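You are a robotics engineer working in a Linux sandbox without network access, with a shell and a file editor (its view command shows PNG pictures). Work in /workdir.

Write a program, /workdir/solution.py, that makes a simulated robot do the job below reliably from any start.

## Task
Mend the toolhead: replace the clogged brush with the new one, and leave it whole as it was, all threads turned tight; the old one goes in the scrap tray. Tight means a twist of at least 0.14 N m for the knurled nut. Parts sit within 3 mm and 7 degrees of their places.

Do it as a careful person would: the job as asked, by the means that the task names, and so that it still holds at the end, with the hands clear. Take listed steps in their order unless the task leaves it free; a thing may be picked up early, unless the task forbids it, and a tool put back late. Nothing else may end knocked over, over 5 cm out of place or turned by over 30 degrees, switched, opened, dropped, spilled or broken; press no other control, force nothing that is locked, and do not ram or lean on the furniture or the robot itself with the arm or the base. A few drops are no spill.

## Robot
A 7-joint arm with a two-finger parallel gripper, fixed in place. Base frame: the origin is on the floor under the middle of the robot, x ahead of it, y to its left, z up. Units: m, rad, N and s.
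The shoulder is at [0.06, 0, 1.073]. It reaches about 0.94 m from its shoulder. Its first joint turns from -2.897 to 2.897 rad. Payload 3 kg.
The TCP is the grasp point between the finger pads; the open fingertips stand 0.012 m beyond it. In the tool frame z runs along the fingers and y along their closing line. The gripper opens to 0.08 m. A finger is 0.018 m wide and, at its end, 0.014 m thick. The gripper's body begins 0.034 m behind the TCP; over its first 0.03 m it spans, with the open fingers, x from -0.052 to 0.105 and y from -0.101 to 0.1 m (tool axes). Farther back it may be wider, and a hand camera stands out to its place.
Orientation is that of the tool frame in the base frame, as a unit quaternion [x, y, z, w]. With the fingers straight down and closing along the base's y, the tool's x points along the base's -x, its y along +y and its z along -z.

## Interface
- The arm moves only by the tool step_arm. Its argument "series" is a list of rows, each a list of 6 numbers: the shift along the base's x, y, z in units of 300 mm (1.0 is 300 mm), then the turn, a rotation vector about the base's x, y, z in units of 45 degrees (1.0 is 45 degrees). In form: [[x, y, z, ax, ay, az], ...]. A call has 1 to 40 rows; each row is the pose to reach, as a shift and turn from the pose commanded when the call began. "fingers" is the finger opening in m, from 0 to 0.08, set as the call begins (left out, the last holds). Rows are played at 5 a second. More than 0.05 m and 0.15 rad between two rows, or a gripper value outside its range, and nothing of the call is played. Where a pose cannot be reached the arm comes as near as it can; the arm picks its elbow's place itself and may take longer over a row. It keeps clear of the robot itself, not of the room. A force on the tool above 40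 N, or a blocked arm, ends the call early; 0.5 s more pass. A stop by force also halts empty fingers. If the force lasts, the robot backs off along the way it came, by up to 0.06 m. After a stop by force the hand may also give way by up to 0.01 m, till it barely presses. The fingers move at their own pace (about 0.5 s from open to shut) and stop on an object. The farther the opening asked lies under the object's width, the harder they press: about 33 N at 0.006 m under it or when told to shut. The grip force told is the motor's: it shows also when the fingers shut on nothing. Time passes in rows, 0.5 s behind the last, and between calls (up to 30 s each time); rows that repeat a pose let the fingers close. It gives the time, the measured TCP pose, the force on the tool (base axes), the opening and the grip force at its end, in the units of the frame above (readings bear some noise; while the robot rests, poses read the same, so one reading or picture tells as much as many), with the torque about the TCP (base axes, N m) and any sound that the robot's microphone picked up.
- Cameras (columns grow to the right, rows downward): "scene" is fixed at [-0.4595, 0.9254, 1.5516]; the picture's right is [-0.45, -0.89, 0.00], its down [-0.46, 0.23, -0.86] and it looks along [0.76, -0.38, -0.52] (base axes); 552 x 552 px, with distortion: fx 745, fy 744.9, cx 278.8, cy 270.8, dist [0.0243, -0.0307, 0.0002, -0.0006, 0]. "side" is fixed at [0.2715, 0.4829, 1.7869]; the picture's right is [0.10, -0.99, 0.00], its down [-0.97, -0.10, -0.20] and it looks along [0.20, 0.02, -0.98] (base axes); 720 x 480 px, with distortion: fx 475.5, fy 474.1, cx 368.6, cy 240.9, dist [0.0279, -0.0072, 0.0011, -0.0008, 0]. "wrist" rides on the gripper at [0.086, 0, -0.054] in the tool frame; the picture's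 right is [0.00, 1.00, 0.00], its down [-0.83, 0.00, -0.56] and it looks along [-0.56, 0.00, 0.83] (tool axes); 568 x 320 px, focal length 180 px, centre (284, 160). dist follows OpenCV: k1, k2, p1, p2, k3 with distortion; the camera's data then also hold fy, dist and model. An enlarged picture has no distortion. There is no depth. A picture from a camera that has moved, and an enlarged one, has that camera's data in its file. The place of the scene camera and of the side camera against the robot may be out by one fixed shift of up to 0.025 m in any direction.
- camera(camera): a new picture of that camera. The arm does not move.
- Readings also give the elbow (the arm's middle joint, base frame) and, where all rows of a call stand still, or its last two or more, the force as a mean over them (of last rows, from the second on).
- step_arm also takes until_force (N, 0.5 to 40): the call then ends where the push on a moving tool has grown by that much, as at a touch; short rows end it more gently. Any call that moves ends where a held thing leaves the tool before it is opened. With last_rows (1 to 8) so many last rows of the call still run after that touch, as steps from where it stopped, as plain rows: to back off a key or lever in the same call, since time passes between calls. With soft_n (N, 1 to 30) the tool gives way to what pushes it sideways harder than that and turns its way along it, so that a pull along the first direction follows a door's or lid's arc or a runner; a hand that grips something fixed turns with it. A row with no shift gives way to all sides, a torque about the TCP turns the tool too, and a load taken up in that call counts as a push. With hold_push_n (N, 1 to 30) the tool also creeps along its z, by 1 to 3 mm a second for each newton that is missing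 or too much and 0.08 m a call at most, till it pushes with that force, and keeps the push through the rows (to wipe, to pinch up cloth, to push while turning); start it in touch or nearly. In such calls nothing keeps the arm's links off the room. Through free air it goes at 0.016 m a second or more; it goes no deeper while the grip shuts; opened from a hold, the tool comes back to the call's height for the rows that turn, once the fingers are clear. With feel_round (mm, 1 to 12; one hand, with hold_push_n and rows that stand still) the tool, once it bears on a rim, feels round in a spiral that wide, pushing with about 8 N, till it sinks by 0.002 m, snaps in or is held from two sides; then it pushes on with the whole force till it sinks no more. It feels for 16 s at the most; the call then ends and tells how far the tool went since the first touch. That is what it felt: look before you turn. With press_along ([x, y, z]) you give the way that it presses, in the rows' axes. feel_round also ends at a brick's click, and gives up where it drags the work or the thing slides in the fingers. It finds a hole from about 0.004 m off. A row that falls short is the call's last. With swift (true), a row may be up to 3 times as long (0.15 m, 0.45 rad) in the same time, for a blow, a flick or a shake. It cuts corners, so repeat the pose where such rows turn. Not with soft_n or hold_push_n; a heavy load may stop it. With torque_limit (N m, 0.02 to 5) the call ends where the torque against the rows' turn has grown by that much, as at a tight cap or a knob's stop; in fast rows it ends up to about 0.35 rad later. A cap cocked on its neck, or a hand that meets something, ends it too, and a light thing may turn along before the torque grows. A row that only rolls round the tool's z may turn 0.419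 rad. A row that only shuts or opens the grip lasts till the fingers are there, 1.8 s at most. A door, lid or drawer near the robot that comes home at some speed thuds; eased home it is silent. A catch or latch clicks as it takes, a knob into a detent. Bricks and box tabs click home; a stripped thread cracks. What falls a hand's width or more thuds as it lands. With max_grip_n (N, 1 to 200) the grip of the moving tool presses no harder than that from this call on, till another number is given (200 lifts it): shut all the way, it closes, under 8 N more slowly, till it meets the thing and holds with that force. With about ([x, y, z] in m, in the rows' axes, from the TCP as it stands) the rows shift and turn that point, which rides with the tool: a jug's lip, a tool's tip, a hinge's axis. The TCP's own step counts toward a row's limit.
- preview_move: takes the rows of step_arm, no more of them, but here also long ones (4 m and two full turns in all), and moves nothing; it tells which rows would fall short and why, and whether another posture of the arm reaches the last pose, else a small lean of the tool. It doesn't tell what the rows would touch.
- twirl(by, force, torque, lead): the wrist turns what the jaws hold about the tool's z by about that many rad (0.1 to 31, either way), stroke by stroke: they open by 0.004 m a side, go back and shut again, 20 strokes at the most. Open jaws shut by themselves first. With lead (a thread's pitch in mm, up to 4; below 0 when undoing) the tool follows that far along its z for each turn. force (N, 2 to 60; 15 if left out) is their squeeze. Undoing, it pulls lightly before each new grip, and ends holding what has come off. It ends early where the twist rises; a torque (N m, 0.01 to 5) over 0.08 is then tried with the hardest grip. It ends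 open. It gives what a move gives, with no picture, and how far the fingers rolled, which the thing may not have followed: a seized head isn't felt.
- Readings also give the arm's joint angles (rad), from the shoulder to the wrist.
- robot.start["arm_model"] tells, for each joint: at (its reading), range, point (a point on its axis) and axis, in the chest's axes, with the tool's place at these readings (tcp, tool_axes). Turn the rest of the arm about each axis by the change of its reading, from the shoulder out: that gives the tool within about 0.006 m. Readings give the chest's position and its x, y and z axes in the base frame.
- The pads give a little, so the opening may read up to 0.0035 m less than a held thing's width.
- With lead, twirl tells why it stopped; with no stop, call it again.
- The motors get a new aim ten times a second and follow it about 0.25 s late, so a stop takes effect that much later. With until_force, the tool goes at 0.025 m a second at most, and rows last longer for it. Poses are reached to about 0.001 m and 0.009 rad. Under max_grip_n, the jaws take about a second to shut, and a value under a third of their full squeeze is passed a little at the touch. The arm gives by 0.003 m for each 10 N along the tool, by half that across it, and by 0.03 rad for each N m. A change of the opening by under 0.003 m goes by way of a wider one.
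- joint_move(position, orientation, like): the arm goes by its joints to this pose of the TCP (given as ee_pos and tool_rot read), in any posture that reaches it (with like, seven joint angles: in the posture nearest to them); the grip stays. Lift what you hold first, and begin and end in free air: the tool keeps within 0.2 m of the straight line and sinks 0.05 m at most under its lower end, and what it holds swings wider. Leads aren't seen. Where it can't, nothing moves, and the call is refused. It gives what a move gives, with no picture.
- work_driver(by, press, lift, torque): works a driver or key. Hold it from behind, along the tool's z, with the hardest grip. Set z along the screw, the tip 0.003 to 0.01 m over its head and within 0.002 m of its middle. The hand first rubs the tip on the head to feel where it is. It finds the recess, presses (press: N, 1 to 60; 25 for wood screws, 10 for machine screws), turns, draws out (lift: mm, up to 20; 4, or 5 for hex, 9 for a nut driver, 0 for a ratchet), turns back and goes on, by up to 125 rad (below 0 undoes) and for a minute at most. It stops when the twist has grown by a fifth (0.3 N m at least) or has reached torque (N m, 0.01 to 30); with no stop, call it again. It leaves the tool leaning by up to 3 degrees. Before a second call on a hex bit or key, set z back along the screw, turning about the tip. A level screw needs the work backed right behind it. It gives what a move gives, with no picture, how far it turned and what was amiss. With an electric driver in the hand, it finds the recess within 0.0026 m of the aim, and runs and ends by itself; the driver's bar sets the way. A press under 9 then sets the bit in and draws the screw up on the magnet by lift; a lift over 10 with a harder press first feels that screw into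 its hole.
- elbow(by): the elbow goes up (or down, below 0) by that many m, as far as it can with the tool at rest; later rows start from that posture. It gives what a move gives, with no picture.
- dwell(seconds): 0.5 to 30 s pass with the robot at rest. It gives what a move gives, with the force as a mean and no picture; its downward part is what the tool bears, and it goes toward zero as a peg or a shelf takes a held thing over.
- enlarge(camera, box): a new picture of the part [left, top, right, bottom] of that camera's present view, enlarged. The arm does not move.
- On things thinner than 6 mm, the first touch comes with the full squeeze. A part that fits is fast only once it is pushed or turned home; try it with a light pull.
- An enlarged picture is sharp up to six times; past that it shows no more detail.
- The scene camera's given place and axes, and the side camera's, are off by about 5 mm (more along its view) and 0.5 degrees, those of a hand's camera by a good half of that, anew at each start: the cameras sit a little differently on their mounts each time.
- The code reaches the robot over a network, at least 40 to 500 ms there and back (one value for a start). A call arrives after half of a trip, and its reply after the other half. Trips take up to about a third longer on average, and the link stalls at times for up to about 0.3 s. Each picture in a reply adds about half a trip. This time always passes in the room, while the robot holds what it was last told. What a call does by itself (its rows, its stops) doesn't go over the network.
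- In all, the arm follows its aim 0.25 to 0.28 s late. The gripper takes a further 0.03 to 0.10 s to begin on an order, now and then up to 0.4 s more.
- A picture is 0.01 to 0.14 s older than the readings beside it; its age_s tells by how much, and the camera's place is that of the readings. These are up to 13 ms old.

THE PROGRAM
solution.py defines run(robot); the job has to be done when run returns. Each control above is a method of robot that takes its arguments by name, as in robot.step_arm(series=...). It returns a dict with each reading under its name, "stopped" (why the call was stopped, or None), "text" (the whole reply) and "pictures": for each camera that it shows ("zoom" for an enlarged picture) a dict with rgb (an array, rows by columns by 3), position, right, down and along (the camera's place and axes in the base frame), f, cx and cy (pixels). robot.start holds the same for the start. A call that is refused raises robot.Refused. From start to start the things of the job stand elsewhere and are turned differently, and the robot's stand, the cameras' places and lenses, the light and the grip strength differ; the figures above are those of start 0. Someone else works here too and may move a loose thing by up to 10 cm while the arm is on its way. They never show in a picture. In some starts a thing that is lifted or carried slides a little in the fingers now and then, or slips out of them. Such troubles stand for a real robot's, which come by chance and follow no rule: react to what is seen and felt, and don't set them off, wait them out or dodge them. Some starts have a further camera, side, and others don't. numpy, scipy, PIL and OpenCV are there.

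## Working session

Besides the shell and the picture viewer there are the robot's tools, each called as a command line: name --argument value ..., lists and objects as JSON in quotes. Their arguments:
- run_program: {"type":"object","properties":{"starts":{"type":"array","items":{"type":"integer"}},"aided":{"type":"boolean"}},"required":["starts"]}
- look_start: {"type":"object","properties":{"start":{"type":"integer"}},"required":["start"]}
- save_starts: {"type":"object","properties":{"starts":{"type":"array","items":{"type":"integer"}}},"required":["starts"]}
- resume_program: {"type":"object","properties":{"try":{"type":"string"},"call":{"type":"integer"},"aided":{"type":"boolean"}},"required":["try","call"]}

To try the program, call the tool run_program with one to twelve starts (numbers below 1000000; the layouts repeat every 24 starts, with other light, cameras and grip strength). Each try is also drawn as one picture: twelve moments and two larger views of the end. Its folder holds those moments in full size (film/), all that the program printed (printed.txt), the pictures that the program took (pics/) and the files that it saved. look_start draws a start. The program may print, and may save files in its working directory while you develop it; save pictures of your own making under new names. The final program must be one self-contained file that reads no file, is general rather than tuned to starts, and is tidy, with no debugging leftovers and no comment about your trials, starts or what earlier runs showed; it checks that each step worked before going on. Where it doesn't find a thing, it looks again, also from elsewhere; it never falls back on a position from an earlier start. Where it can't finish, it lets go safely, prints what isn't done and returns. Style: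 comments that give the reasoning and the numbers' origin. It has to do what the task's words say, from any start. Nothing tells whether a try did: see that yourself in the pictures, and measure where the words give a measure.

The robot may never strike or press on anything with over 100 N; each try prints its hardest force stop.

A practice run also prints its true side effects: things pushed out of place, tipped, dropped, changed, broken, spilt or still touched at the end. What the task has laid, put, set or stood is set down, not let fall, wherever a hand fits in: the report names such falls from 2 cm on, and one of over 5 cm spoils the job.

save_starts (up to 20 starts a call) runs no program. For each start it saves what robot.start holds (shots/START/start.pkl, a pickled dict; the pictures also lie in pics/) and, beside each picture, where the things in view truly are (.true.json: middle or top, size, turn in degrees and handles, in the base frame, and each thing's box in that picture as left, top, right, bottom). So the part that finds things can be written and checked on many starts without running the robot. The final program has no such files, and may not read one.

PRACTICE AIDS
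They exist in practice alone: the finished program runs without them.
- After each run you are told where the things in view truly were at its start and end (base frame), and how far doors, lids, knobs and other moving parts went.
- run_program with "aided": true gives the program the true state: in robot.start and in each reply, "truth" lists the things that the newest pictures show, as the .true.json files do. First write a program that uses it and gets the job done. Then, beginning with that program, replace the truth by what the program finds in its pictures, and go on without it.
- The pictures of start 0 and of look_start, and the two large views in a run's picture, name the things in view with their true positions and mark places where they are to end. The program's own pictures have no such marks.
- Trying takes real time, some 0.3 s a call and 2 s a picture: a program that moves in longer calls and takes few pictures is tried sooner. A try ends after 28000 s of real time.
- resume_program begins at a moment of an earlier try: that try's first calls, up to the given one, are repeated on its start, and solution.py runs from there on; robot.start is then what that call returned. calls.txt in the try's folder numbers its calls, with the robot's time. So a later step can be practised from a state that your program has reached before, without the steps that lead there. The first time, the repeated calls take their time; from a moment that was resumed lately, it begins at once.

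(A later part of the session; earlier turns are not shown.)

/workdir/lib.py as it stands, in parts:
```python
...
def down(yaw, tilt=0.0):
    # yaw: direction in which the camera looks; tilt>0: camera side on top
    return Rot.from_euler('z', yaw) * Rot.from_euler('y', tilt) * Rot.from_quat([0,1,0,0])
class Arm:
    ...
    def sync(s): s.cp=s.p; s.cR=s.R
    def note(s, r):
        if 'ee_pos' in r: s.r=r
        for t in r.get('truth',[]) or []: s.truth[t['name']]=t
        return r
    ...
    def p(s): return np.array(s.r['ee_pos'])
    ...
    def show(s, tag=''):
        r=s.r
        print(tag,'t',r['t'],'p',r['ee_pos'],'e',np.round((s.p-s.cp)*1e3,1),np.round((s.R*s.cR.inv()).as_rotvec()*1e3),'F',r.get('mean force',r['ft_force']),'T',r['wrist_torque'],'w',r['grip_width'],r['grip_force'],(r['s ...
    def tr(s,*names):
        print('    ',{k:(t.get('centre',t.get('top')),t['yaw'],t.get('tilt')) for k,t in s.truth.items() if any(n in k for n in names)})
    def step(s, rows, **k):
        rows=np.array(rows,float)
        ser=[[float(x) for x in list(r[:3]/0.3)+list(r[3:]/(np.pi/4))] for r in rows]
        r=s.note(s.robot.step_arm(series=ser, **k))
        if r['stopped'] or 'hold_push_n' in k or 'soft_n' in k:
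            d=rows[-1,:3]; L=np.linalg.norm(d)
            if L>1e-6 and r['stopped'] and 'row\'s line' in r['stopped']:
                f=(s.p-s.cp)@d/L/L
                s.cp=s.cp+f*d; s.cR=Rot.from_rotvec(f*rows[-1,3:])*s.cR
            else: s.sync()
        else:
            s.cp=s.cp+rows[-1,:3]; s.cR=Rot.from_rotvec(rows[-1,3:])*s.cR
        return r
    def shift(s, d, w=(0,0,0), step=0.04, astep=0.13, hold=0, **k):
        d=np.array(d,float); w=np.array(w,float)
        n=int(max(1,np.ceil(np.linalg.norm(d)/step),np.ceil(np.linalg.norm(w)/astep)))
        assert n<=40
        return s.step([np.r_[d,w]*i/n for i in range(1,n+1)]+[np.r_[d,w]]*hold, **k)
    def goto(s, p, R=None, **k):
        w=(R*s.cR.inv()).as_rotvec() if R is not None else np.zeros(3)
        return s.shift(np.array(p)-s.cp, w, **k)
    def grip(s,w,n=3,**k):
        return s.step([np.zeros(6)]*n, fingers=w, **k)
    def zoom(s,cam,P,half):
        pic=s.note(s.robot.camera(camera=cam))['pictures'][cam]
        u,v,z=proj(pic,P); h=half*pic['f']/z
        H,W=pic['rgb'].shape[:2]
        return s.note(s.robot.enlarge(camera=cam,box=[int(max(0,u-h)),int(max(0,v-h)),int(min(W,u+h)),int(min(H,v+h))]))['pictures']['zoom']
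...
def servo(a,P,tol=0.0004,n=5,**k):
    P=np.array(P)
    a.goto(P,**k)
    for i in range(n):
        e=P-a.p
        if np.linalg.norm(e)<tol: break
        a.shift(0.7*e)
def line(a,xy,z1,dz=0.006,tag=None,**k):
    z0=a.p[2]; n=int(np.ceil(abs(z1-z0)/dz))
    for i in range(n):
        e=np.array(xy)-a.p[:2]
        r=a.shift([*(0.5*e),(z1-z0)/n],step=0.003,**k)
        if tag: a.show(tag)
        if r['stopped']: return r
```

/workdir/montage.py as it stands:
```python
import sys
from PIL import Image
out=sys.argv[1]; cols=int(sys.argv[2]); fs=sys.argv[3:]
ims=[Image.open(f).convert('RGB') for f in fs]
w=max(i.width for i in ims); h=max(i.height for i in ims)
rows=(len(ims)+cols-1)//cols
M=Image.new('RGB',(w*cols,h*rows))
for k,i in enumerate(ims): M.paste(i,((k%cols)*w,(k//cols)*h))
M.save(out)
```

```bash
cd /workdir; head -24 runs/010_start2/printed.txt | sed "s/{'stops so far[^}]*}//" | cut -c1-260; sed -n '71,100p' runs/010_start2/calls.txt | tr '\n' ';';  python3 montage.py /tmp/v/a.png 2 $(ls runs/010_start2/pics/*zoom.png | tail -7 | head -4)
```

```text
dn t 205.5 p [0.4369, 0.5075, 0.8411] e [-1.1 -0.5  0.5] [-5. -4.  1.] F [-0.8, 0.5, 0.4] T [0.02, 0.0, 0.01] w 0.0454 0.1  
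at t 207.5 p [0.4377, 0.5079, 0.8408] e [-1.2 -0.4  0.5] [-7. -3.  2.] F [-0.5, -0.2, 0.7] T [-0.02, -0.01, 0.0] w 0.0454 0.0  
grip t 210.2 p [0.4377, 0.5079, 0.8409] e [-1.2 -0.4  0.6] [-5. -4.  1.] F [-0.27, -0.34, 1.83] T [0.0, 0.02, 0.01] w 0.0206 25.0  
     {'rubber buffer': ([0.437, 0.508, 0.834], -45.0, 0), 'brass sleeve': ([0.437, 0.508, 0.846], -45.0, 1), 'clogged brush': ([0.438, 0.508, 0.832], -45.0, 0)}
up t 212.7 p [0.4384, 0.5079, 0.8501] e [-0.5 -0.4  0.6] [-7. -3.  2.] F [0.8, 0.3, -1.1] T [-0.01, 0.0, 0.02] w 0.0206 25.0  
up t 214.3 p [0.4377, 0.5073, 0.8587] e [-0.9 -1.  -0.1] [-7. -3.  2.] F [1.1, 0.5, 0.3] T [0.03, -0.01, -0.05] w 0.0206 24.8  
up t 215.9 p [0.4379, 0.5072, 0.8682] e [-0.7 -1.4  0.2] [-7. -3.  2.] F [0.1, 0.5, -0.1] T [-0.03, 0.02, 0.02] w 0.0206 25.2  
up t 217.5 p [0.4375, 0.5076, 0.8776] e [-1.  -1.4  0.3] [-7. -3.  2.] F [0.0, 0.1, -0.7] T [0.01, 0.0, 0.01] w 0.0206 25.2  
up t 219.0 p [0.4376, 0.5085, 0.8864] e [-1.  -0.6 -0.2] [-5. -4.  1.] F [0.1, -0.3, -0.9] T [0.03, 0.01, -0.03] w 0.0206 25.2  
up t 220.6 p [0.4376, 0.5076, 0.8956] e [-1.  -1.2 -0.2] [-7. -3.  2.] F [0.5, 0.3, -0.5] T [0.0, -0.02, 0.02] w 0.0206 24.9  
up t 222.2 p [0.4378, 0.5075, 0.9048] e [-0.9 -1.5 -0.3] [-7. -3.  2.] F [0.8, 0.3, 0.7] T [0.01, -0.01, -0.02] w 0.0206 24.9  
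up t 223.8 p [0.4377, 0.5076, 0.9145] e [-0.9 -1.6  0.1] [-5. -4.  1.] F [0.4, 0.5, -0.5] T [0.01, -0.03, 0.01] w 0.0206 25.0  
     {'rubber buffer': ([0.438, 0.508, 0.907], -45.0, 0), 'brass sleeve': ([0.438, 0.508, 0.92], -45.0, 1), 'clogged brush': ([0.438, 0.508, 0.832], -45.0, 0)}
[0.763, 1.234, 0.419, 0.482, 0.12, 1.957, 0.7]
over t 235.8 p [0.4158, 0.6075, 0.8867] e [  53.2 -409.6  -16.3] [-210. -239. 3061.] F [0.0, -0.7, -0.7] T [-0.03, 0.0, -0.02] w 0.0206 25.1  {'out of reach, approached as far as the arm can': 'row 1 (row 1: the arm is stretched; short by 0.03 m and 0.0 rad)',
     {'new brush': ([0.406, 0.696, 0.806], -13.0, 0), 'rubber buffer': ([0.416, 0.609, 0.88], 16.0, 12), 'brass sleeve': ([0.414, 0.607, 0.892], 16.0, 12)}
dn t 238.6 p [0.4137, 0.6085, 0.8866] e [  56.4 -452.7   -6.9] [-213. -240. 3060.] F [-0.5, 0.0, -0.8] T [-0.03, 0.01, 0.0] w 0.0206 25.4  {'out of reach, approached as far as the arm can': 'row 2 (row 2: the arm is stretched; short by 0.004 m and 0.0 rad)', '
dn t 239.8 p [0.4127, 0.6108, 0.8863] e [  59.6 -494.     2.4] [-213. -240. 3060.] F [-0.5, -0.9, -0.7] T [0.01, 0.04, -0.01] w 0.0206 25.6  {'out of reach, approached as far as the arm can': 'row 2 (row 2: the arm is stretched; short by 0.004 m and 0.0 rad)',
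dn t 241.2 p [0.4109, 0.6123, 0.885] e [  61.5 -535.    10.7] [-213. -240. 3060.] F [0.6, 0.1, 0.0] T [0.0, -0.01, -0.02] w 0.0206 24.8  {'out of reach, approached as far as the arm can': 'row 2 (row 2: the arm is stretched; short by 0.005 m and 0.0 rad)', 'st
dn t 242.6 p [0.4097, 0.6143, 0.884] e [  63.1 -574.7   19.3] [-217. -240. 3055.] F [-0.5, 0.2, -0.2] T [-0.01, 0.01, -0.01] w 0.0206 24.7  {'out of reach, approached as far as the arm can': 'row 2 (row 2: the arm is stretched; short by 0.004 m and 0.0 rad)', 
dn t 243.8 p [0.4088, 0.6149, 0.8837] e [  64.4 -614.8   28.6] [-220. -238. 3056.] F [-0.2, 0.7, 0.5] T [0.01, 0.03, 0.0] w 0.0206 25.5  {'out of reach, approached as far as the arm can': 'row 2 (row 2: the arm is stretched; short by 0.006 m and 0.0 rad)', 'st
dn t 245.0 p [0.4073, 0.6158, 0.8823] e [  64.7 -654.4   36.8] [-220. -238. 3056.] F [0.2, 0.8, -1.4] T [-0.06, -0.01, -0.02] w 0.0206 25.0  {'out of reach, approached as far as the arm can': 'row 2 (row 2: the arm is stretched; short by 0.005 m and 0.0 rad)',
dn t 246.2 p [0.4057, 0.6167, 0.8815] e [  64.1 -693.4   45.6] [-225. -229. 3058.] F [1.0, -0.8, 0.1] T [-0.02, -0.01, -0.01] w 0.0206 24.4  {'out of reach, approached as far as the arm can': 'row 2 (row 2: the arm is stretched; short by 0.005 m and 0.0 rad)',
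dn t 247.4 p [0.4055, 0.6174, 0.8807] e [  64.1 -732.3   54.4] [-229. -230. 3057.] F [0.5, -0.5, -0.3] T [0.01, -0.01, -0.01] w 0.0206 24.9  {'out of reach, approached as far as the arm can': 'row 2 (row 2: the arm is stretched; short by 0.005 m and 0.0 rad)',
71 194.3 s step_arm;72 195.5 s step_arm;73 196.4 s step_arm;74 197.4 s step_arm;75 198.4 s step_arm;76 199.4 s step_arm;77 200.3 s step_arm;78 200.6 s camera;79 201.0 s enlarge;80 205.5 s step_arm;81 206.5 s step_arm;82 207.5 s step_arm;83 207.7 s camera;84 208.1 s enlarge;85 210.2 s step_arm;86 210.5 s camera;87 211.0 s enlarge;88 212.7 s step_arm;89 214.3 s step_arm;90 215.9 s step_arm;91 217.5 s step_arm;92 219.0 s step_arm;93 220.6 s step_arm;94 222.2 s step_arm;95 223.8 s step_arm;96 224.0 s camera;97 224.4 s enlarge;98 225.7 s step_arm;99 228.4 s step_arm;100 229.4 s step_arm;
```

View /tmp/v/a.png

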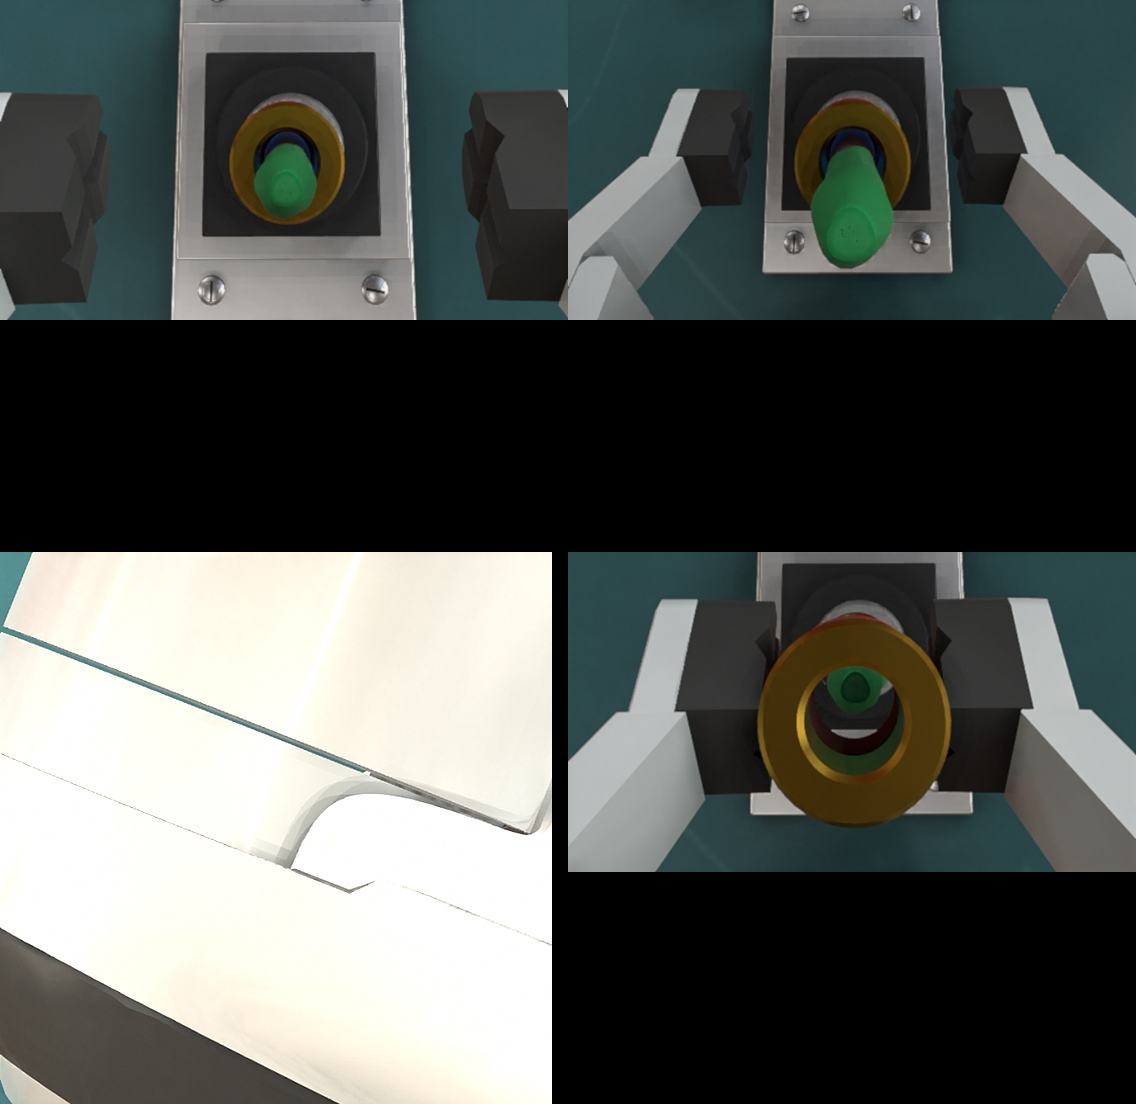

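```bash
cd /workdir
python3 - <<'EOF'
s=open('lib.py').read()
s=s.replace("if r['stopped'] or 'hold_push_n' in k","if r['stopped'] or any(q.startswith('out of reach') for q in r) or 'hold_push_n' in k")
s=s.replace("'arm_model',\"joints","'arm_model','stops so far',\"joints")
open('lib.py','w').write(s)
EOF
cat > e1.py <<'EOF'
def run(robot):
    a=Arm(robot)
    a.shift([0,0,0.06])
    x,y=0.406,0.696
    a.goto([0.40,0.55,0.98],down(np.radians(-30))); a.goto([0.38,0.6,0.98],down(np.radians(80)));a.goto([0.38,0.6,0.98],down(np.radians(190)))
    a.tr('brass','rubber')
    R2=down(np.radians(200),np.radians(50))
    a.goto([x,y,0.95],R2); print(a.r['joint angles'])
    P=np.array([x,y,0.89])-0.001*R2.apply([0,0,1])
    servo(a,P); a.show('over')
    a.zoom('wrist',a.p,0.02);a.tr('brass','rubber','new')
    line(a,P[:2],0.81,dz=0.01,tag='dn',until_force=3); a.tr('brass','rubber','new'); print(a.r['joint angles'])
    a.zoom('scene',[x,y,0.85],0.12)
    a.grip(0.04); a.tr('brass','rubber','new')
    a.shift([0,0,0.12],step=0.02)
    a.zoom('scene',[x,y,0.83],0.06);a.tr('brass','rubber','new')
    # old brush: camera low pick
    x,y=0.438,0.508
    a.goto([0.40,0.55,1.0],down(np.radians(190))); a.goto([0.42,0.52,1.0],down(np.radians(135)))
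    R=down(np.radians(135),np.radians(-35))
    a.goto([x,y,0.95],R,fingers=0.04); a.goto([x,y,0.90]); print(a.r['joint angles'])
    a.goto([x,y,0.86],step=0.004,until_force=3); a.show('old'); servo(a,[x,y,0.86])
    a.zoom('wrist',a.p,0.05)
    a.grip(0,n=5); a.show('grip'); a.tr('clogged')
    line(a,a.p[:2],0.92,dz=0.02,tag='up'); a.shift([0,0,0.04]); a.tr('clogged')
    a.zoom('wrist',a.p,0.06)
EOF
cat lib.py e1.py > solution.py
```

```text
(no output)
```

resume_program --try "010_start2" --call 97 --aided true

```text
start 2: the program ran to its end; ended at 287 s after 45 calls; force stops 0; side effects: old brush is still touched; picture: runs/011_start2/film.png
truly, at the start (base frame, m): new brush middle [0.406, 0.696, 0.806], turned -13.0 degrees; knurled nut middle [0.438, 0.509, 0.834], turned -45.0 degrees; storage cap middle [0.438, 0.509, 0.849], turned -45.0 degrees; clogged brush middle [0.438, 0.509, 0.832], turned -45.0 degrees; scrap tray top [0.559, 0.382, 0.744], turned -18.0 degrees
truly, at the end (base frame, m): new brush middle [0.406, 0.696, 0.806], turned -14.0 degrees; rubber buffer middle [0.406, 0.695, 0.808], turned -160.0 degrees; brass sleeve middle [0.406, 0.695, 0.82], turned -160.0 degrees; knurled nut middle [0.323, 0.528, 0.762], turned 135.0 degrees; storage cap middle [0.258, 0.58, 0.794], turned -45.0 degrees; clogged brush middle [0.437, 0.508, 0.932], turned -45.0 degrees; scrap tray top [0.559, 0.382, 0.744], turned -18.0 degrees; toolhead body middle [0.438, 0.509, 0.783], turned -45.0 degrees; scrap tray middle [0.559, 0.382, 0.755], turned -18.0 degrees; brush block middle [0.372, 0.705, 0.766], turned -13.0 degrees; leaflet middle [0.708, 0.722, 0.873], turned -27.0 degrees
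  0.8 -0.6] [-5. -5. -4.] F [0.3, 0.0, -0.2] T [-0.01, 0.02, 0.0] w 0.0207 24.7  
dn t 244.4 p [0.4049, 0.6952, 0.8639] e [-0.6  0.2 -0.9] [-5. -5. -4.] F [0.2, 0.0, -0.3] T [-0.01, 0.01, 0.01] w 0.0207 24.8  
dn t 245.8 p [0.4052, 0.6951, 0.8553] e [-0.4 -0.2 -0.5] [-5. -5. -4.] F [-1.2, -0.4, -0.3] T [0.02, 0.0, 0.04] w 0.0207 24.7  
dn t 247.1 p [0.405, 0.6958, 0.8461] e [-0.7  0.2 -0.7] [-5. -5. -4.] F [0.6, 0.4, -0.7] T [0.0, 0.02, 0.0] w 0.0207 25.5  
dn t 248.5 p [0.4049, 0.6961, 0.8369] e [-0.9  0.5 -1. ] [-5. -5. -4.] F [0.1, 0.3, 0.3] T [0.01, 0.03, 0.06] w 0.0207 25.3  
dn t 249.9 p [0.4049, 0.6964, 0.8276] e [-1.1  1.  -1.3] [-3. -4. -3.] F [-0.5, -0.5, -1.0] T [0.01, 0.01, 0.02] w 0.0207 25.2  
dn t 251.2 p [0.4057, 0.6952, 0.8192] e [-0.5  0.1 -0.7] [-5. -5. -4.] F [-0.5, -0.7, 0.5] T [0.01, 0.03, 0.01] w 0.0207 24.8  
dn t 252.7 p [0.4052, 0.6952, 0.8149] e [-0.9 -0.   0. ] [-5. -5. -4.] F [-0.8, -0.2, 0.6] T [0.02, 0.0, 0.01] w 0.0207 24.6 stopped in row 3: the force on the tool changed by as much as was aske 
     {'new brush': ([0.406, 0.696, 0.806], -14.0, 0), 'rubber buffer': ([0.405, 0.695, 0.808], -160.0, 1), 'brass sleeve': ([0.405, 0.695, 0.82], -160.0, 1)}
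[0.929, 0.953, 0.333, 1.457, -1.672, 0.771, -1.112]
     {'new brush': ([0.406, 0.696, 0.806], -14.0, 0), 'rubber buffer': ([0.406, 0.695, 0.808], -160.0, 0), 'brass sleeve': ([0.406, 0.695, 0.82], -160.0, 0)}
     {'new brush': ([0.406, 0.696, 0.806], -14.0, 0), 'rubber buffer': ([0.406, 0.695, 0.808], -160.0, 0), 'brass sleeve': ([0.406, 0.695, 0.82], -160.0, 0)}
[0.037, 0.695, 0.853, 1.918, 0.154, 0.744, -1.709]
old t 268.4 p [0.4386, 0.5085, 0.8599] e [ 0.6  0.5 -0.1] [-4. -3. -1.] F [-0.7, 0.7, -0.1] T [-0.06, 0.01, 0.01] w 0.0403 0.1  
grip t 277.0 p [0.4373, 0.5075, 0.86] e [-0.7 -0.   0.1] [-6. -2. -0.] F [0.1, -0.07, 0.12] T [0.01, -0.04, 0.02] w 0.0071 25.2  
     {'clogged brush': ([0.437, 0.508, 0.832], -45.0, 0)}
up t 278.9 p [0.4377, 0.5072, 0.8752] e [-0.3 -0.3  0.3] [-6. -2. -0.] F [-0.2, -0.2, -0.5] T [0.0, 0.01, 0.02] w 0.0071 24.9  
up t 280.9 p [0.4376, 0.5077, 0.891] e [-0.2  0.   1.1] [-3. -3.  1.] F [0.1, 0.1, -0.6] T [-0.02, 0.0, 0.04] w 0.0071 24.9  
up t 282.9 p [0.438, 0.5077, 0.9053] e [0.3 0.1 0.4] [-4. -3. -1.] F [-0.2, 0.7, 0.7] T [0.01, 0.03, 0.0] w 0.0071 25.6  
up t 284.9 p [0.4376, 0.5078, 0.9192] e [ 0.3  0.3 -0.7] [-6. -2. -0.] F [0.2, 0.8, -1.2] T [-0.06, -0.01, -0.02] w 0.0072 25.2  
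     {'clogged brush': ([0.437, 0.508, 0.932], -45.0, 0)}
```

```bash
cd /workdir; tail -2 runs/011_start2/calls.txt;  python3 montage.py /tmp/v/a.png 3 $(ls runs/011_start2/pics/*zoom.png | tail -5)
```

```text
141 286.1 s camera
142 286.5 s enlarge
```

View /tmp/v/a.png

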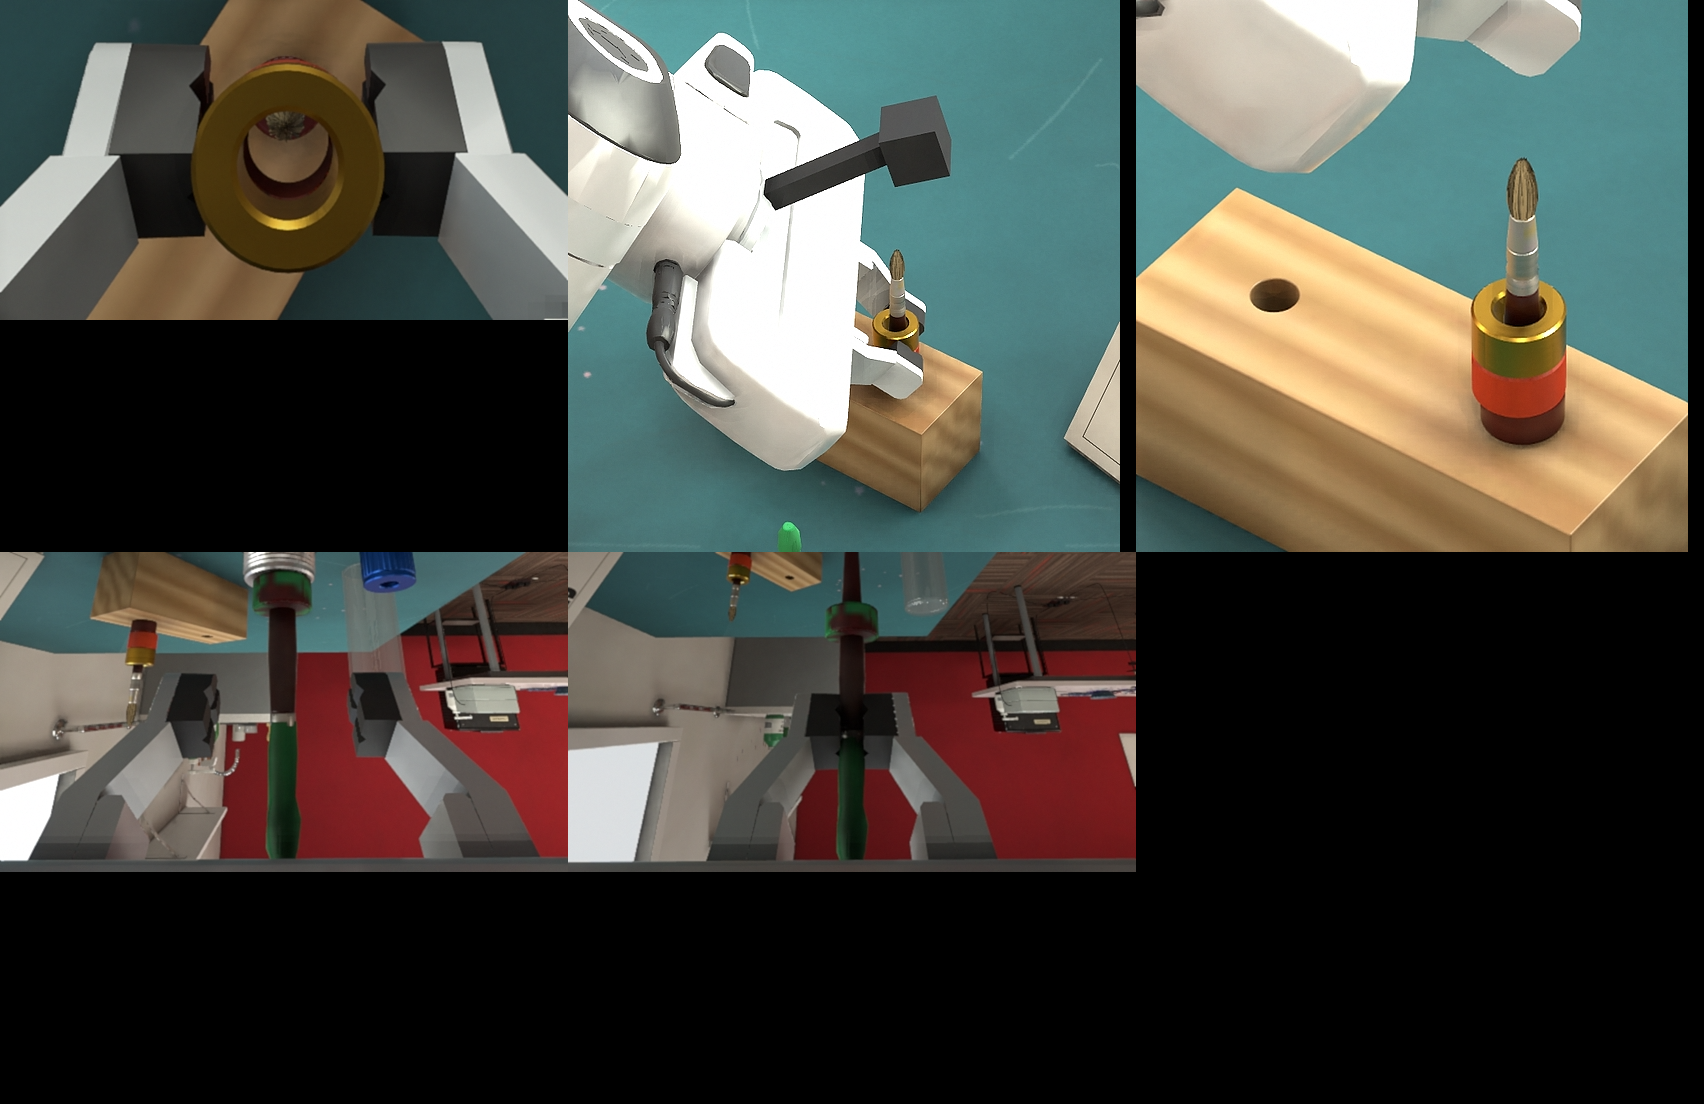

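```bash
cd /workdir
cat > e1.py <<'EOF'
def run(robot):
    a=Arm(robot)
    yaw=np.radians(162); R=down(yaw,np.radians(40)); d=np.array([np.cos(yaw),np.sin(yaw),0])
    P=np.array([0.559,0.382,0])+0.028*d
    a.goto(P+[0,0,0.93],R); a.goto(P+[0,0,0.80]); a.show(); print(a.r['joint angles']); a.tr('clogged')
    a.zoom('wrist',a.p,0.1)
    a.shift([0,0,-0.04],step=0.002,until_force=2); a.show('touch'); a.tr('clogged')
    a.zoom('scene',a.p,0.12)
    a.grip(0.025); a.tr('clogged'); a.shift([0,0,0.15]); a.tr('clogged','tray')
    x,y=0.406,0.696
    R=down(np.radians(60))
    a.goto([0.48,0.48,0.98],down(np.radians(110))); a.goto([x,y,0.92],R,fingers=0.04); a.goto([x,y,0.88])
    a.goto([x,y,0.840],step=0.004,until_force=3); servo(a,[x,y,0.840]); a.show('new')
    a.zoom('wrist',a.p,0.04)
    a.grip(0,n=5); a.show('grip'); a.tr('new')
    line(a,a.p[:2],0.90,dz=0.02,tag='up'); a.shift([0,0,0.05]); a.tr('new','brass')
    x,y=0.438,0.509
    a.goto([x,y,0.95],down(np.radians(45))); servo(a,[x,y,0.92]); a.tr('new','brass','body')
    a.zoom('wrist',[x,y,0.83],0.03)
    line(a,[x,y],0.86,dz=0.008,tag='dn',until_force=3); a.tr('new','brass','body')
    a.grip(0.04); a.tr('new','brass','rubber','body')
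    a.shift([0,0,0.1])
    a.zoom('scene',[x,y,0.84],0.06)
EOF
cat lib.py e1.py > solution.py
```

```text
(no output)
```

resume_program --try "011_start2" --call 142 --aided true

```text
start 2: the program ran to its end; ended at 342 s after 39 calls; force stops 0; side effects: none; picture: runs/012_start2/film.png
truly, at the start (base frame, m): new brush middle [0.406, 0.696, 0.806], turned -13.0 degrees; knurled nut middle [0.438, 0.509, 0.834], turned -45.0 degrees; storage cap middle [0.438, 0.509, 0.849], turned -45.0 degrees; clogged brush middle [0.438, 0.509, 0.832], turned -45.0 degrees; scrap tray top [0.559, 0.382, 0.744], turned -18.0 degrees
truly, at the end (base frame, m): new brush middle [0.438, 0.51, 0.832], turned -28.0 degrees; rubber buffer middle [0.437, 0.51, 0.834], turned -171.0 degrees; brass sleeve middle [0.437, 0.51, 0.846], turned -172.0 degrees; knurled nut middle [0.323, 0.528, 0.762], turned 135.0 degrees; storage cap middle [0.258, 0.58, 0.794], turned -45.0 degrees; clogged brush middle [0.554, 0.383, 0.752], turned -129.0 degrees; scrap tray top [0.559, 0.382, 0.744], turned -18.0 degrees; toolhead body middle [0.438, 0.509, 0.783], turned -45.0 degrees; scrap tray middle [0.559, 0.382, 0.755], turned -18.0 degrees; brush block middle [0.372, 0.705, 0.766], turned -13.0 degrees; leaflet middle [0.708, 0.722, 0.873], turned -27.0 degrees
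 brush': ([0.554, 0.383, 0.752], -129.0, 96), 'scrap tray': ([0.559, 0.382, 0.755], -18.0, 0)}
new t 311.2 p [0.4059, 0.6957, 0.8402] e [-0.2 -0.5  0.4] [-4.  2. -2.] F [0.4, -0.1, -0.5] T [-0.01, 0.03, 0.01] w 0.0401 0.1  
grip t 314.0 p [0.406, 0.6957, 0.8402] e [-0.1 -0.5  0.4] [-4.  2. -2.] F [0.16, 0.16, 0.2] T [0.02, 0.02, -0.01] w 0.006 24.8  
     {'new brush': ([0.406, 0.696, 0.806], -13.0, 0)}
up t 316.2 p [0.4059, 0.6948, 0.8595] e [-0.2 -1.4 -0.2] [-4.  2. -2.] F [1.1, -0.6, 0.0] T [0.01, 0.03, 0.01] w 0.006 24.6  
up t 318.4 p [0.4064, 0.6965, 0.8797] e [ 0.3 -0.2  0. ] [-2.  3. -2.] F [0.2, 0.8, -0.6] T [0.0, 0.0, -0.01] w 0.006 25.1  
up t 320.5 p [0.4053, 0.6962, 0.8993] e [-0.6 -0.1 -0.3] [-4.  2. -2.] F [1.5, 0.5, -0.3] T [0.0, -0.01, -0.02] w 0.006 25.5  
     {'new brush': ([0.407, 0.697, 0.913], -13.0, 0), 'brass sleeve': ([0.406, 0.697, 0.927], -157.0, 0)}
     {'new brush': ([0.439, 0.51, 0.886], -28.0, 0), 'brass sleeve': ([0.438, 0.51, 0.9], -172.0, 0), 'toolhead body': ([0.438, 0.509, 0.783], -45.0, 0)}
dn t 329.1 p [0.4384, 0.5095, 0.9127] e [-1.  -0.9  0.4] [-2. -1. -1.] F [0.7, 0.6, -0.9] T [0.06, 0.0, 0.02] w 0.006 25.4  
dn t 330.5 p [0.4393, 0.51, 0.9047] e [ 0.  -0.1 -0. ] [-2. -1. -1.] F [0.3, 0.5, -0.9] T [0.02, 0.01, 0.0] w 0.006 25.1  
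dn t 331.8 p [0.4385, 0.5085, 0.8969] e [-0.1 -1.1 -0.3] [-2. -1. -1.] F [-0.2, -0.3, -0.5] T [-0.01, 0.02, -0.01] w 0.006 24.8  
dn t 333.2 p [0.4384, 0.5095, 0.8889] e [ 0.  -0.4 -0.7] [-2. -1. -1.] F [-0.7, -0.4, -1.3] T [0.0, -0.01, -0.02] w 0.006 24.8  
dn t 334.6 p [0.4385, 0.5098, 0.8821] e [ 0.3  0.2 -0. ] [-2. -1. -1.] F [0.1, 0.1, -0.5] T [-0.02, -0.03, 0.02] w 0.006 25.5  
dn t 336.0 p [0.4379, 0.5083, 0.8744] e [-0.  -0.9 -0.2] [-2. -1. -1.] F [-0.3, -0.4, 0.4] T [-0.03, 0.02, -0.03] w 0.006 25.4  
dn t 337.4 p [0.4366, 0.5088, 0.8667] e [-1.4 -0.8 -0.3] [-2. -1. -1.] F [-0.1, -0.3, -0.1] T [-0.01, 0.02, 0.03] w 0.006 24.8  
dn t 338.6 p [0.4371, 0.5093, 0.8664] e [-0.9 -0.3 -0.1] [-2. -1. -1.] F [-1.1, -0.2, 0.0] T [0.02, -0.04, 0.02] w 0.006 25.4 stopped in row 2: the force on the tool changed by as much as was aske 
     {'new brush': ([0.438, 0.51, 0.832], -28.0, 0), 'brass sleeve': ([0.437, 0.51, 0.846], -172.0, 0), 'toolhead body': ([0.438, 0.509, 0.783], -45.0, 0)}
     {'new brush': ([0.438, 0.51, 0.832], -28.0, 0), 'rubber buffer': ([0.437, 0.51, 0.834], -171.0, 0), 'brass sleeve': ([0.437, 0.51, 0.846], -172.0, 0), 'toolhead body': ([0.438, 0.509, 0.783], -45.0, 0)}
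```

```bash
cd /workdir; d=$(ls -d runs/* | tail -1); echo $d; cut -c1-220 $d/printed.txt | head -12; tail -1 $d/calls.txt;  python3 montage.py /tmp/v/a.png 3 $(ls $d/pics/*zoom.png | tail -5)
```

```text
runs/012_start2
 t 290.6 p [0.5315, 0.3904, 0.7995] e [-0.9 -0.3 -0.5] [-1. -5. -2.] F [-0.1, 0.0, 0.8] T [-0.02, 0.02, -0.04] w 0.0074 25.1  
[0.506, 0.627, 0.29, 2.012, -1.491, 0.756, -0.831]
     {'clogged brush': ([0.558, 0.382, 0.792], -50.0, 76)}
touch t 296.3 p [0.5319, 0.3907, 0.7631] e [-0.5  0.   0. ] [-1. -3. -2.] F [-1.0, 0.9, 1.3] T [-0.03, 0.05, 0.0] w 0.0074 25.3 stopped in row 20: the force on the tool changed by as much as was ask 
     {'clogged brush': ([0.558, 0.382, 0.756], -62.0, 81)}
     {'clogged brush': ([0.554, 0.383, 0.752], -129.0, 96)}
     {'clogged brush': ([0.554, 0.383, 0.752], -129.0, 96), 'scrap tray': ([0.559, 0.382, 0.755], -18.0, 0)}
new t 311.2 p [0.4059, 0.6957, 0.8402] e [-0.2 -0.5  0.4] [-4.  2. -2.] F [0.4, -0.1, -0.5] T [-0.01, 0.03, 0.01] w 0.0401 0.1  
grip t 314.0 p [0.406, 0.6957, 0.8402] e [-0.1 -0.5  0.4] [-4.  2. -2.] F [0.16, 0.16, 0.2] T [0.02, 0.02, -0.01] w 0.006 24.8  
     {'new brush': ([0.406, 0.696, 0.806], -13.0, 0)}
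up t 316.2 p [0.4059, 0.6948, 0.8595] e [-0.2 -1.4 -0.2] [-4.  2. -2.] F [1.1, -0.6, 0.0] T [0.01, 0.03, 0.01] w 0.006 24.6  
up t 318.4 p [0.4064, 0.6965, 0.8797] e [ 0.3 -0.2  0. ] [-2.  3. -2.] F [0.2, 0.8, -0.6] T [0.0, 0.0, -0.01] w 0.006 25.1  
181 342.2 s enlarge
```

View /tmp/v/a.png

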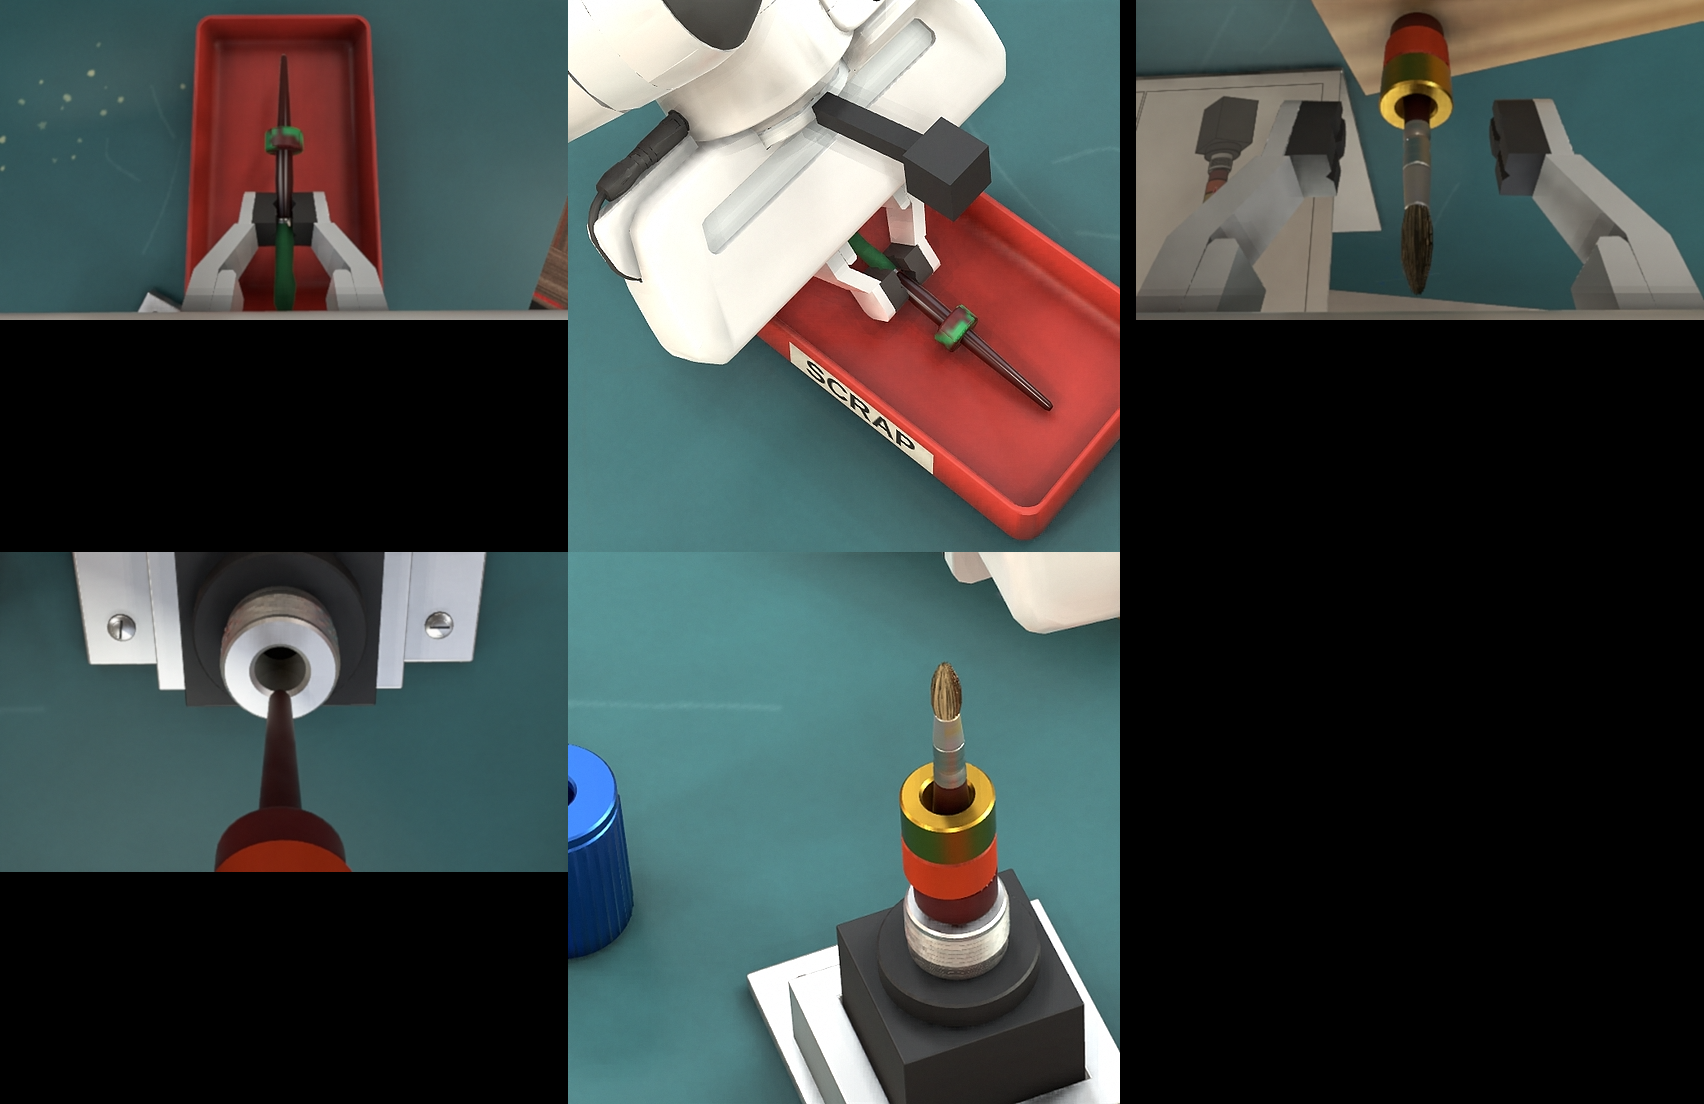

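```bash
cd /workdir
cat > e1.py <<'EOF'
def run(robot):
    a=Arm(robot)
    x,y=0.323,0.528; R=down(np.radians(141))
    a.goto([x,y,0.96],R,fingers=0.05); a.goto([x,y,0.82]); 
    a.goto([x,y,0.7895],step=0.004,until_force=3); servo(a,[x,y,0.7895]); a.show('nut')
    a.grip(0,n=5); a.show('grip'); a.tr('nut')
    a.shift([0,0,0.18]); a.tr('nut')
    x,y=0.438,0.509
    a.goto([x,y,0.97],down(np.radians(135))); servo(a,[x,y,0.95]); a.tr('nut','body')
    a.zoom('wrist',[x,y,0.91],0.04)
    line(a,[x,y],0.86,dz=0.008,tag='dn',until_force=3); a.tr('nut','brass','body')
    a.zoom('wrist',[x,y,0.83],0.04)
    for i in range(4):
        r=a.note(robot.twirl(by=12,force=20,torque=0.25,lead=1.5)); a.sync(); a.show('twirl'); print(r['stopped'],r['joint angles']); a.tr('nut','body')
        if r['stopped']: break
    a.zoom('wrist',[x,y,0.83],0.04)
EOF
cat lib.py e1.py > solution.py
```

```text
(no output)
```

resume_program --try "012_start2" --call 181 --aided true

```text
start 2: the program ran to its end; ended at 469 s after 33 calls; force stops 0; side effects: none; picture: runs/013_start2/film.png
truly, at the start (base frame, m): new brush middle [0.406, 0.696, 0.806], turned -13.0 degrees; knurled nut middle [0.438, 0.509, 0.834], turned -45.0 degrees; storage cap middle [0.438, 0.509, 0.849], turned -45.0 degrees; clogged brush middle [0.438, 0.509, 0.832], turned -45.0 degrees; scrap tray top [0.559, 0.382, 0.744], turned -18.0 degrees
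truly, at the end (base frame, m): new brush middle [0.439, 0.51, 0.832], turned -25.0 degrees; rubber buffer middle [0.438, 0.51, 0.834], turned -168.0 degrees; brass sleeve middle [0.438, 0.51, 0.846], turned -169.0 degrees; knurled nut middle [0.438, 0.509, 0.834], turned -49.0 degrees; storage cap middle [0.258, 0.58, 0.794], turned -45.0 degrees; clogged brush middle [0.555, 0.383, 0.752], turned -139.0 degrees; scrap tray top [0.559, 0.382, 0.744], turned -18.0 degrees; toolhead body middle [0.438, 0.509, 0.783], turned -45.0 degrees; scrap tray middle [0.559, 0.382, 0.755], turned -18.0 degrees; brush block middle [0.372, 0.705, 0.766], turned -13.0 degrees; leaflet middle [0.708, 0.722, 0.873], turned -27.0 degrees
083, 0.9421] e [-0.6 -0.8 -1.2] [-0. -6.  1.] F [-0.3, -1.2, -0.8] T [0.0, 0.02, 0.0] w 0.0315 25.6  
dn t 364.0 p [0.4383, 0.5095, 0.9352] e [-0.3  0.1 -0.6] [-0. -6. -0.] F [0.6, 0.4, -0.2] T [0.01, -0.01, 0.04] w 0.0315 25.1  
dn t 365.4 p [0.4379, 0.5087, 0.9277] e [-0.6 -0.5 -0.6] [-0. -6. -0.] F [-0.1, 0.2, -0.1] T [0.01, 0.01, 0.03] w 0.0315 25.9  
dn t 366.8 p [0.4374, 0.5096, 0.9204] e [-1.1  0.3 -0.4] [-0. -6.  1.] F [0.3, -0.7, -0.2] T [0.0, -0.02, -0.02] w 0.0315 24.5  
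dn t 368.3 p [0.4379, 0.5096, 0.9126] e [-0.9  0.6 -0.7] [-0. -6. -0.] F [-0.4, 0.5, -0.5] T [-0.02, 0.02, -0.01] w 0.0315 25.3  
dn t 369.7 p [0.438, 0.5095, 0.9059] e [-0.9  0.8  0.1] [-0. -6. -0.] F [-0.3, -0.6, -0.6] T [-0.01, 0.01, 0.01] w 0.0315 24.7  
dn t 371.1 p [0.4376, 0.5078, 0.8983] e [-1.3 -0.7  0. ] [-0. -6.  1.] F [-0.7, 0.3, -0.4] T [0.02, 0.01, -0.03] w 0.0315 24.5  
dn t 372.4 p [0.4382, 0.5083, 0.8907] e [-0.9 -0.8 -0.1] [-0. -6.  1.] F [-0.6, 0.0, -1.0] T [-0.03, -0.01, -0.01] w 0.0315 25.4  
dn t 373.8 p [0.4391, 0.5089, 0.8828] e [ 0.1 -0.5 -0.5] [-0. -6. -0.] F [-0.2, 0.5, 0.2] T [0.02, -0.02, 0.06] w 0.0315 24.9  
dn t 375.1 p [0.4379, 0.51, 0.876] e [-0.5  0.5  0.2] [-0. -6. -0.] F [0.1, -0.2, -0.1] T [0.02, -0.02, 0.02] w 0.0315 25.1  
dn t 376.5 p [0.4379, 0.5098, 0.8676] e [-0.6  0.8 -0.6] [-0. -6.  1.] F [-0.8, 0.0, -0.6] T [-0.02, 0.01, -0.01] w 0.0315 25.1  
dn t 377.8 p [0.4379, 0.5095, 0.8664] e [-0.6  0.6 -0. ] [-2. -6.  1.] F [0.4, -0.4, -0.5] T [-0.05, -0.01, 0.01] w 0.0314 24.7 stopped in row 2: the force on the tool changed by as much as was aske 
     {'brass sleeve': ([0.438, 0.51, 0.846], -172.0, 0), 'knurled nut': ([0.438, 0.509, 0.84], 129.0, 0), 'toolhead body': ([0.438, 0.509, 0.783], -45.0, 0)}
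twirl t 419.9 p [0.4384, 0.5089, 0.8653] e [0. 0. 0.] [0. 0. 0.] F [-0.07, 0.03, -0.08] T [-0.01, 0.02, -0.01] w 0.0484 0.1  {'fingers rolled': 12.008, 'strokes': 5}
None [0.951, 0.529, -0.021, 1.883, 0.014, 0.74, 1.14]
     {'knurled nut': ([0.438, 0.509, 0.837], 161.0, 0), 'toolhead body': ([0.438, 0.509, 0.783], -46.0, 0)}
twirl t 468.2 p [0.4383, 0.5094, 0.8633] e [0. 0. 0.] [0. 0. 0.] F [0.02, -0.01, 0.11] T [0.03, -0.01, -0.01] w 0.049 0.0 the twist at the wrist rose to the torque asked for {'fingers rolled': 9.739, 'strokes': 5}
the twist at the wrist rose to the torque asked for [0.876, 0.536, 0.059, 1.874, -0.044, 0.75, 1.037]
     {'knurled nut': ([0.438, 0.509, 0.834], -49.0, 0), 'toolhead body': ([0.438, 0.509, 0.783], -45.0, 0)}
```

```bash
cd /workdir; d=$(ls -d runs/* | tail -1); echo $d; cut -c1-220 $d/printed.txt | head -6; tail -8 $d/calls.txt;  python3 montage.py /tmp/v/a.png 3 $(ls $d/pics/*zoom.png | tail -3)
```

```text
runs/013_start2
nut t 349.5 p [0.3227, 0.5281, 0.7893] e [-0.3  0.1 -0.2] [-3. -1.  4.] F [0.38, -0.3, 0.26] T [-0.01, 0.02, 0.01] w 0.0506 0.0  
grip t 351.5 p [0.3226, 0.528, 0.7893] e [-0.4  0.  -0.2] [-3. -1.  4.] F [-0.07, -0.12, 0.25] T [0.0, 0.04, 0.0] w 0.0315 24.8  
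     {'knurled nut': ([0.323, 0.528, 0.762], 135.0, 0)}
     {'knurled nut': ([0.322, 0.529, 0.941], 135.0, 0)}
     {'knurled nut': ([0.439, 0.509, 0.923], 129.0, 1), 'toolhead body': ([0.438, 0.509, 0.783], -45.0, 0)}
dn t 362.6 p [0.4381, 0.5083, 0.9421] e [-0.6 -0.8 -1.2] [-0. -6.  1.] F [-0.3, -1.2, -0.8] T [0.0, 0.02, 0.0] w 0.0315 25.6  
207 376.5 s step_arm
208 377.8 s step_arm
209 378.1 s camera
210 378.4 s enlarge
211 419.9 s twirl
212 468.2 s twirl
213 468.5 s camera
214 468.9 s enlarge
```

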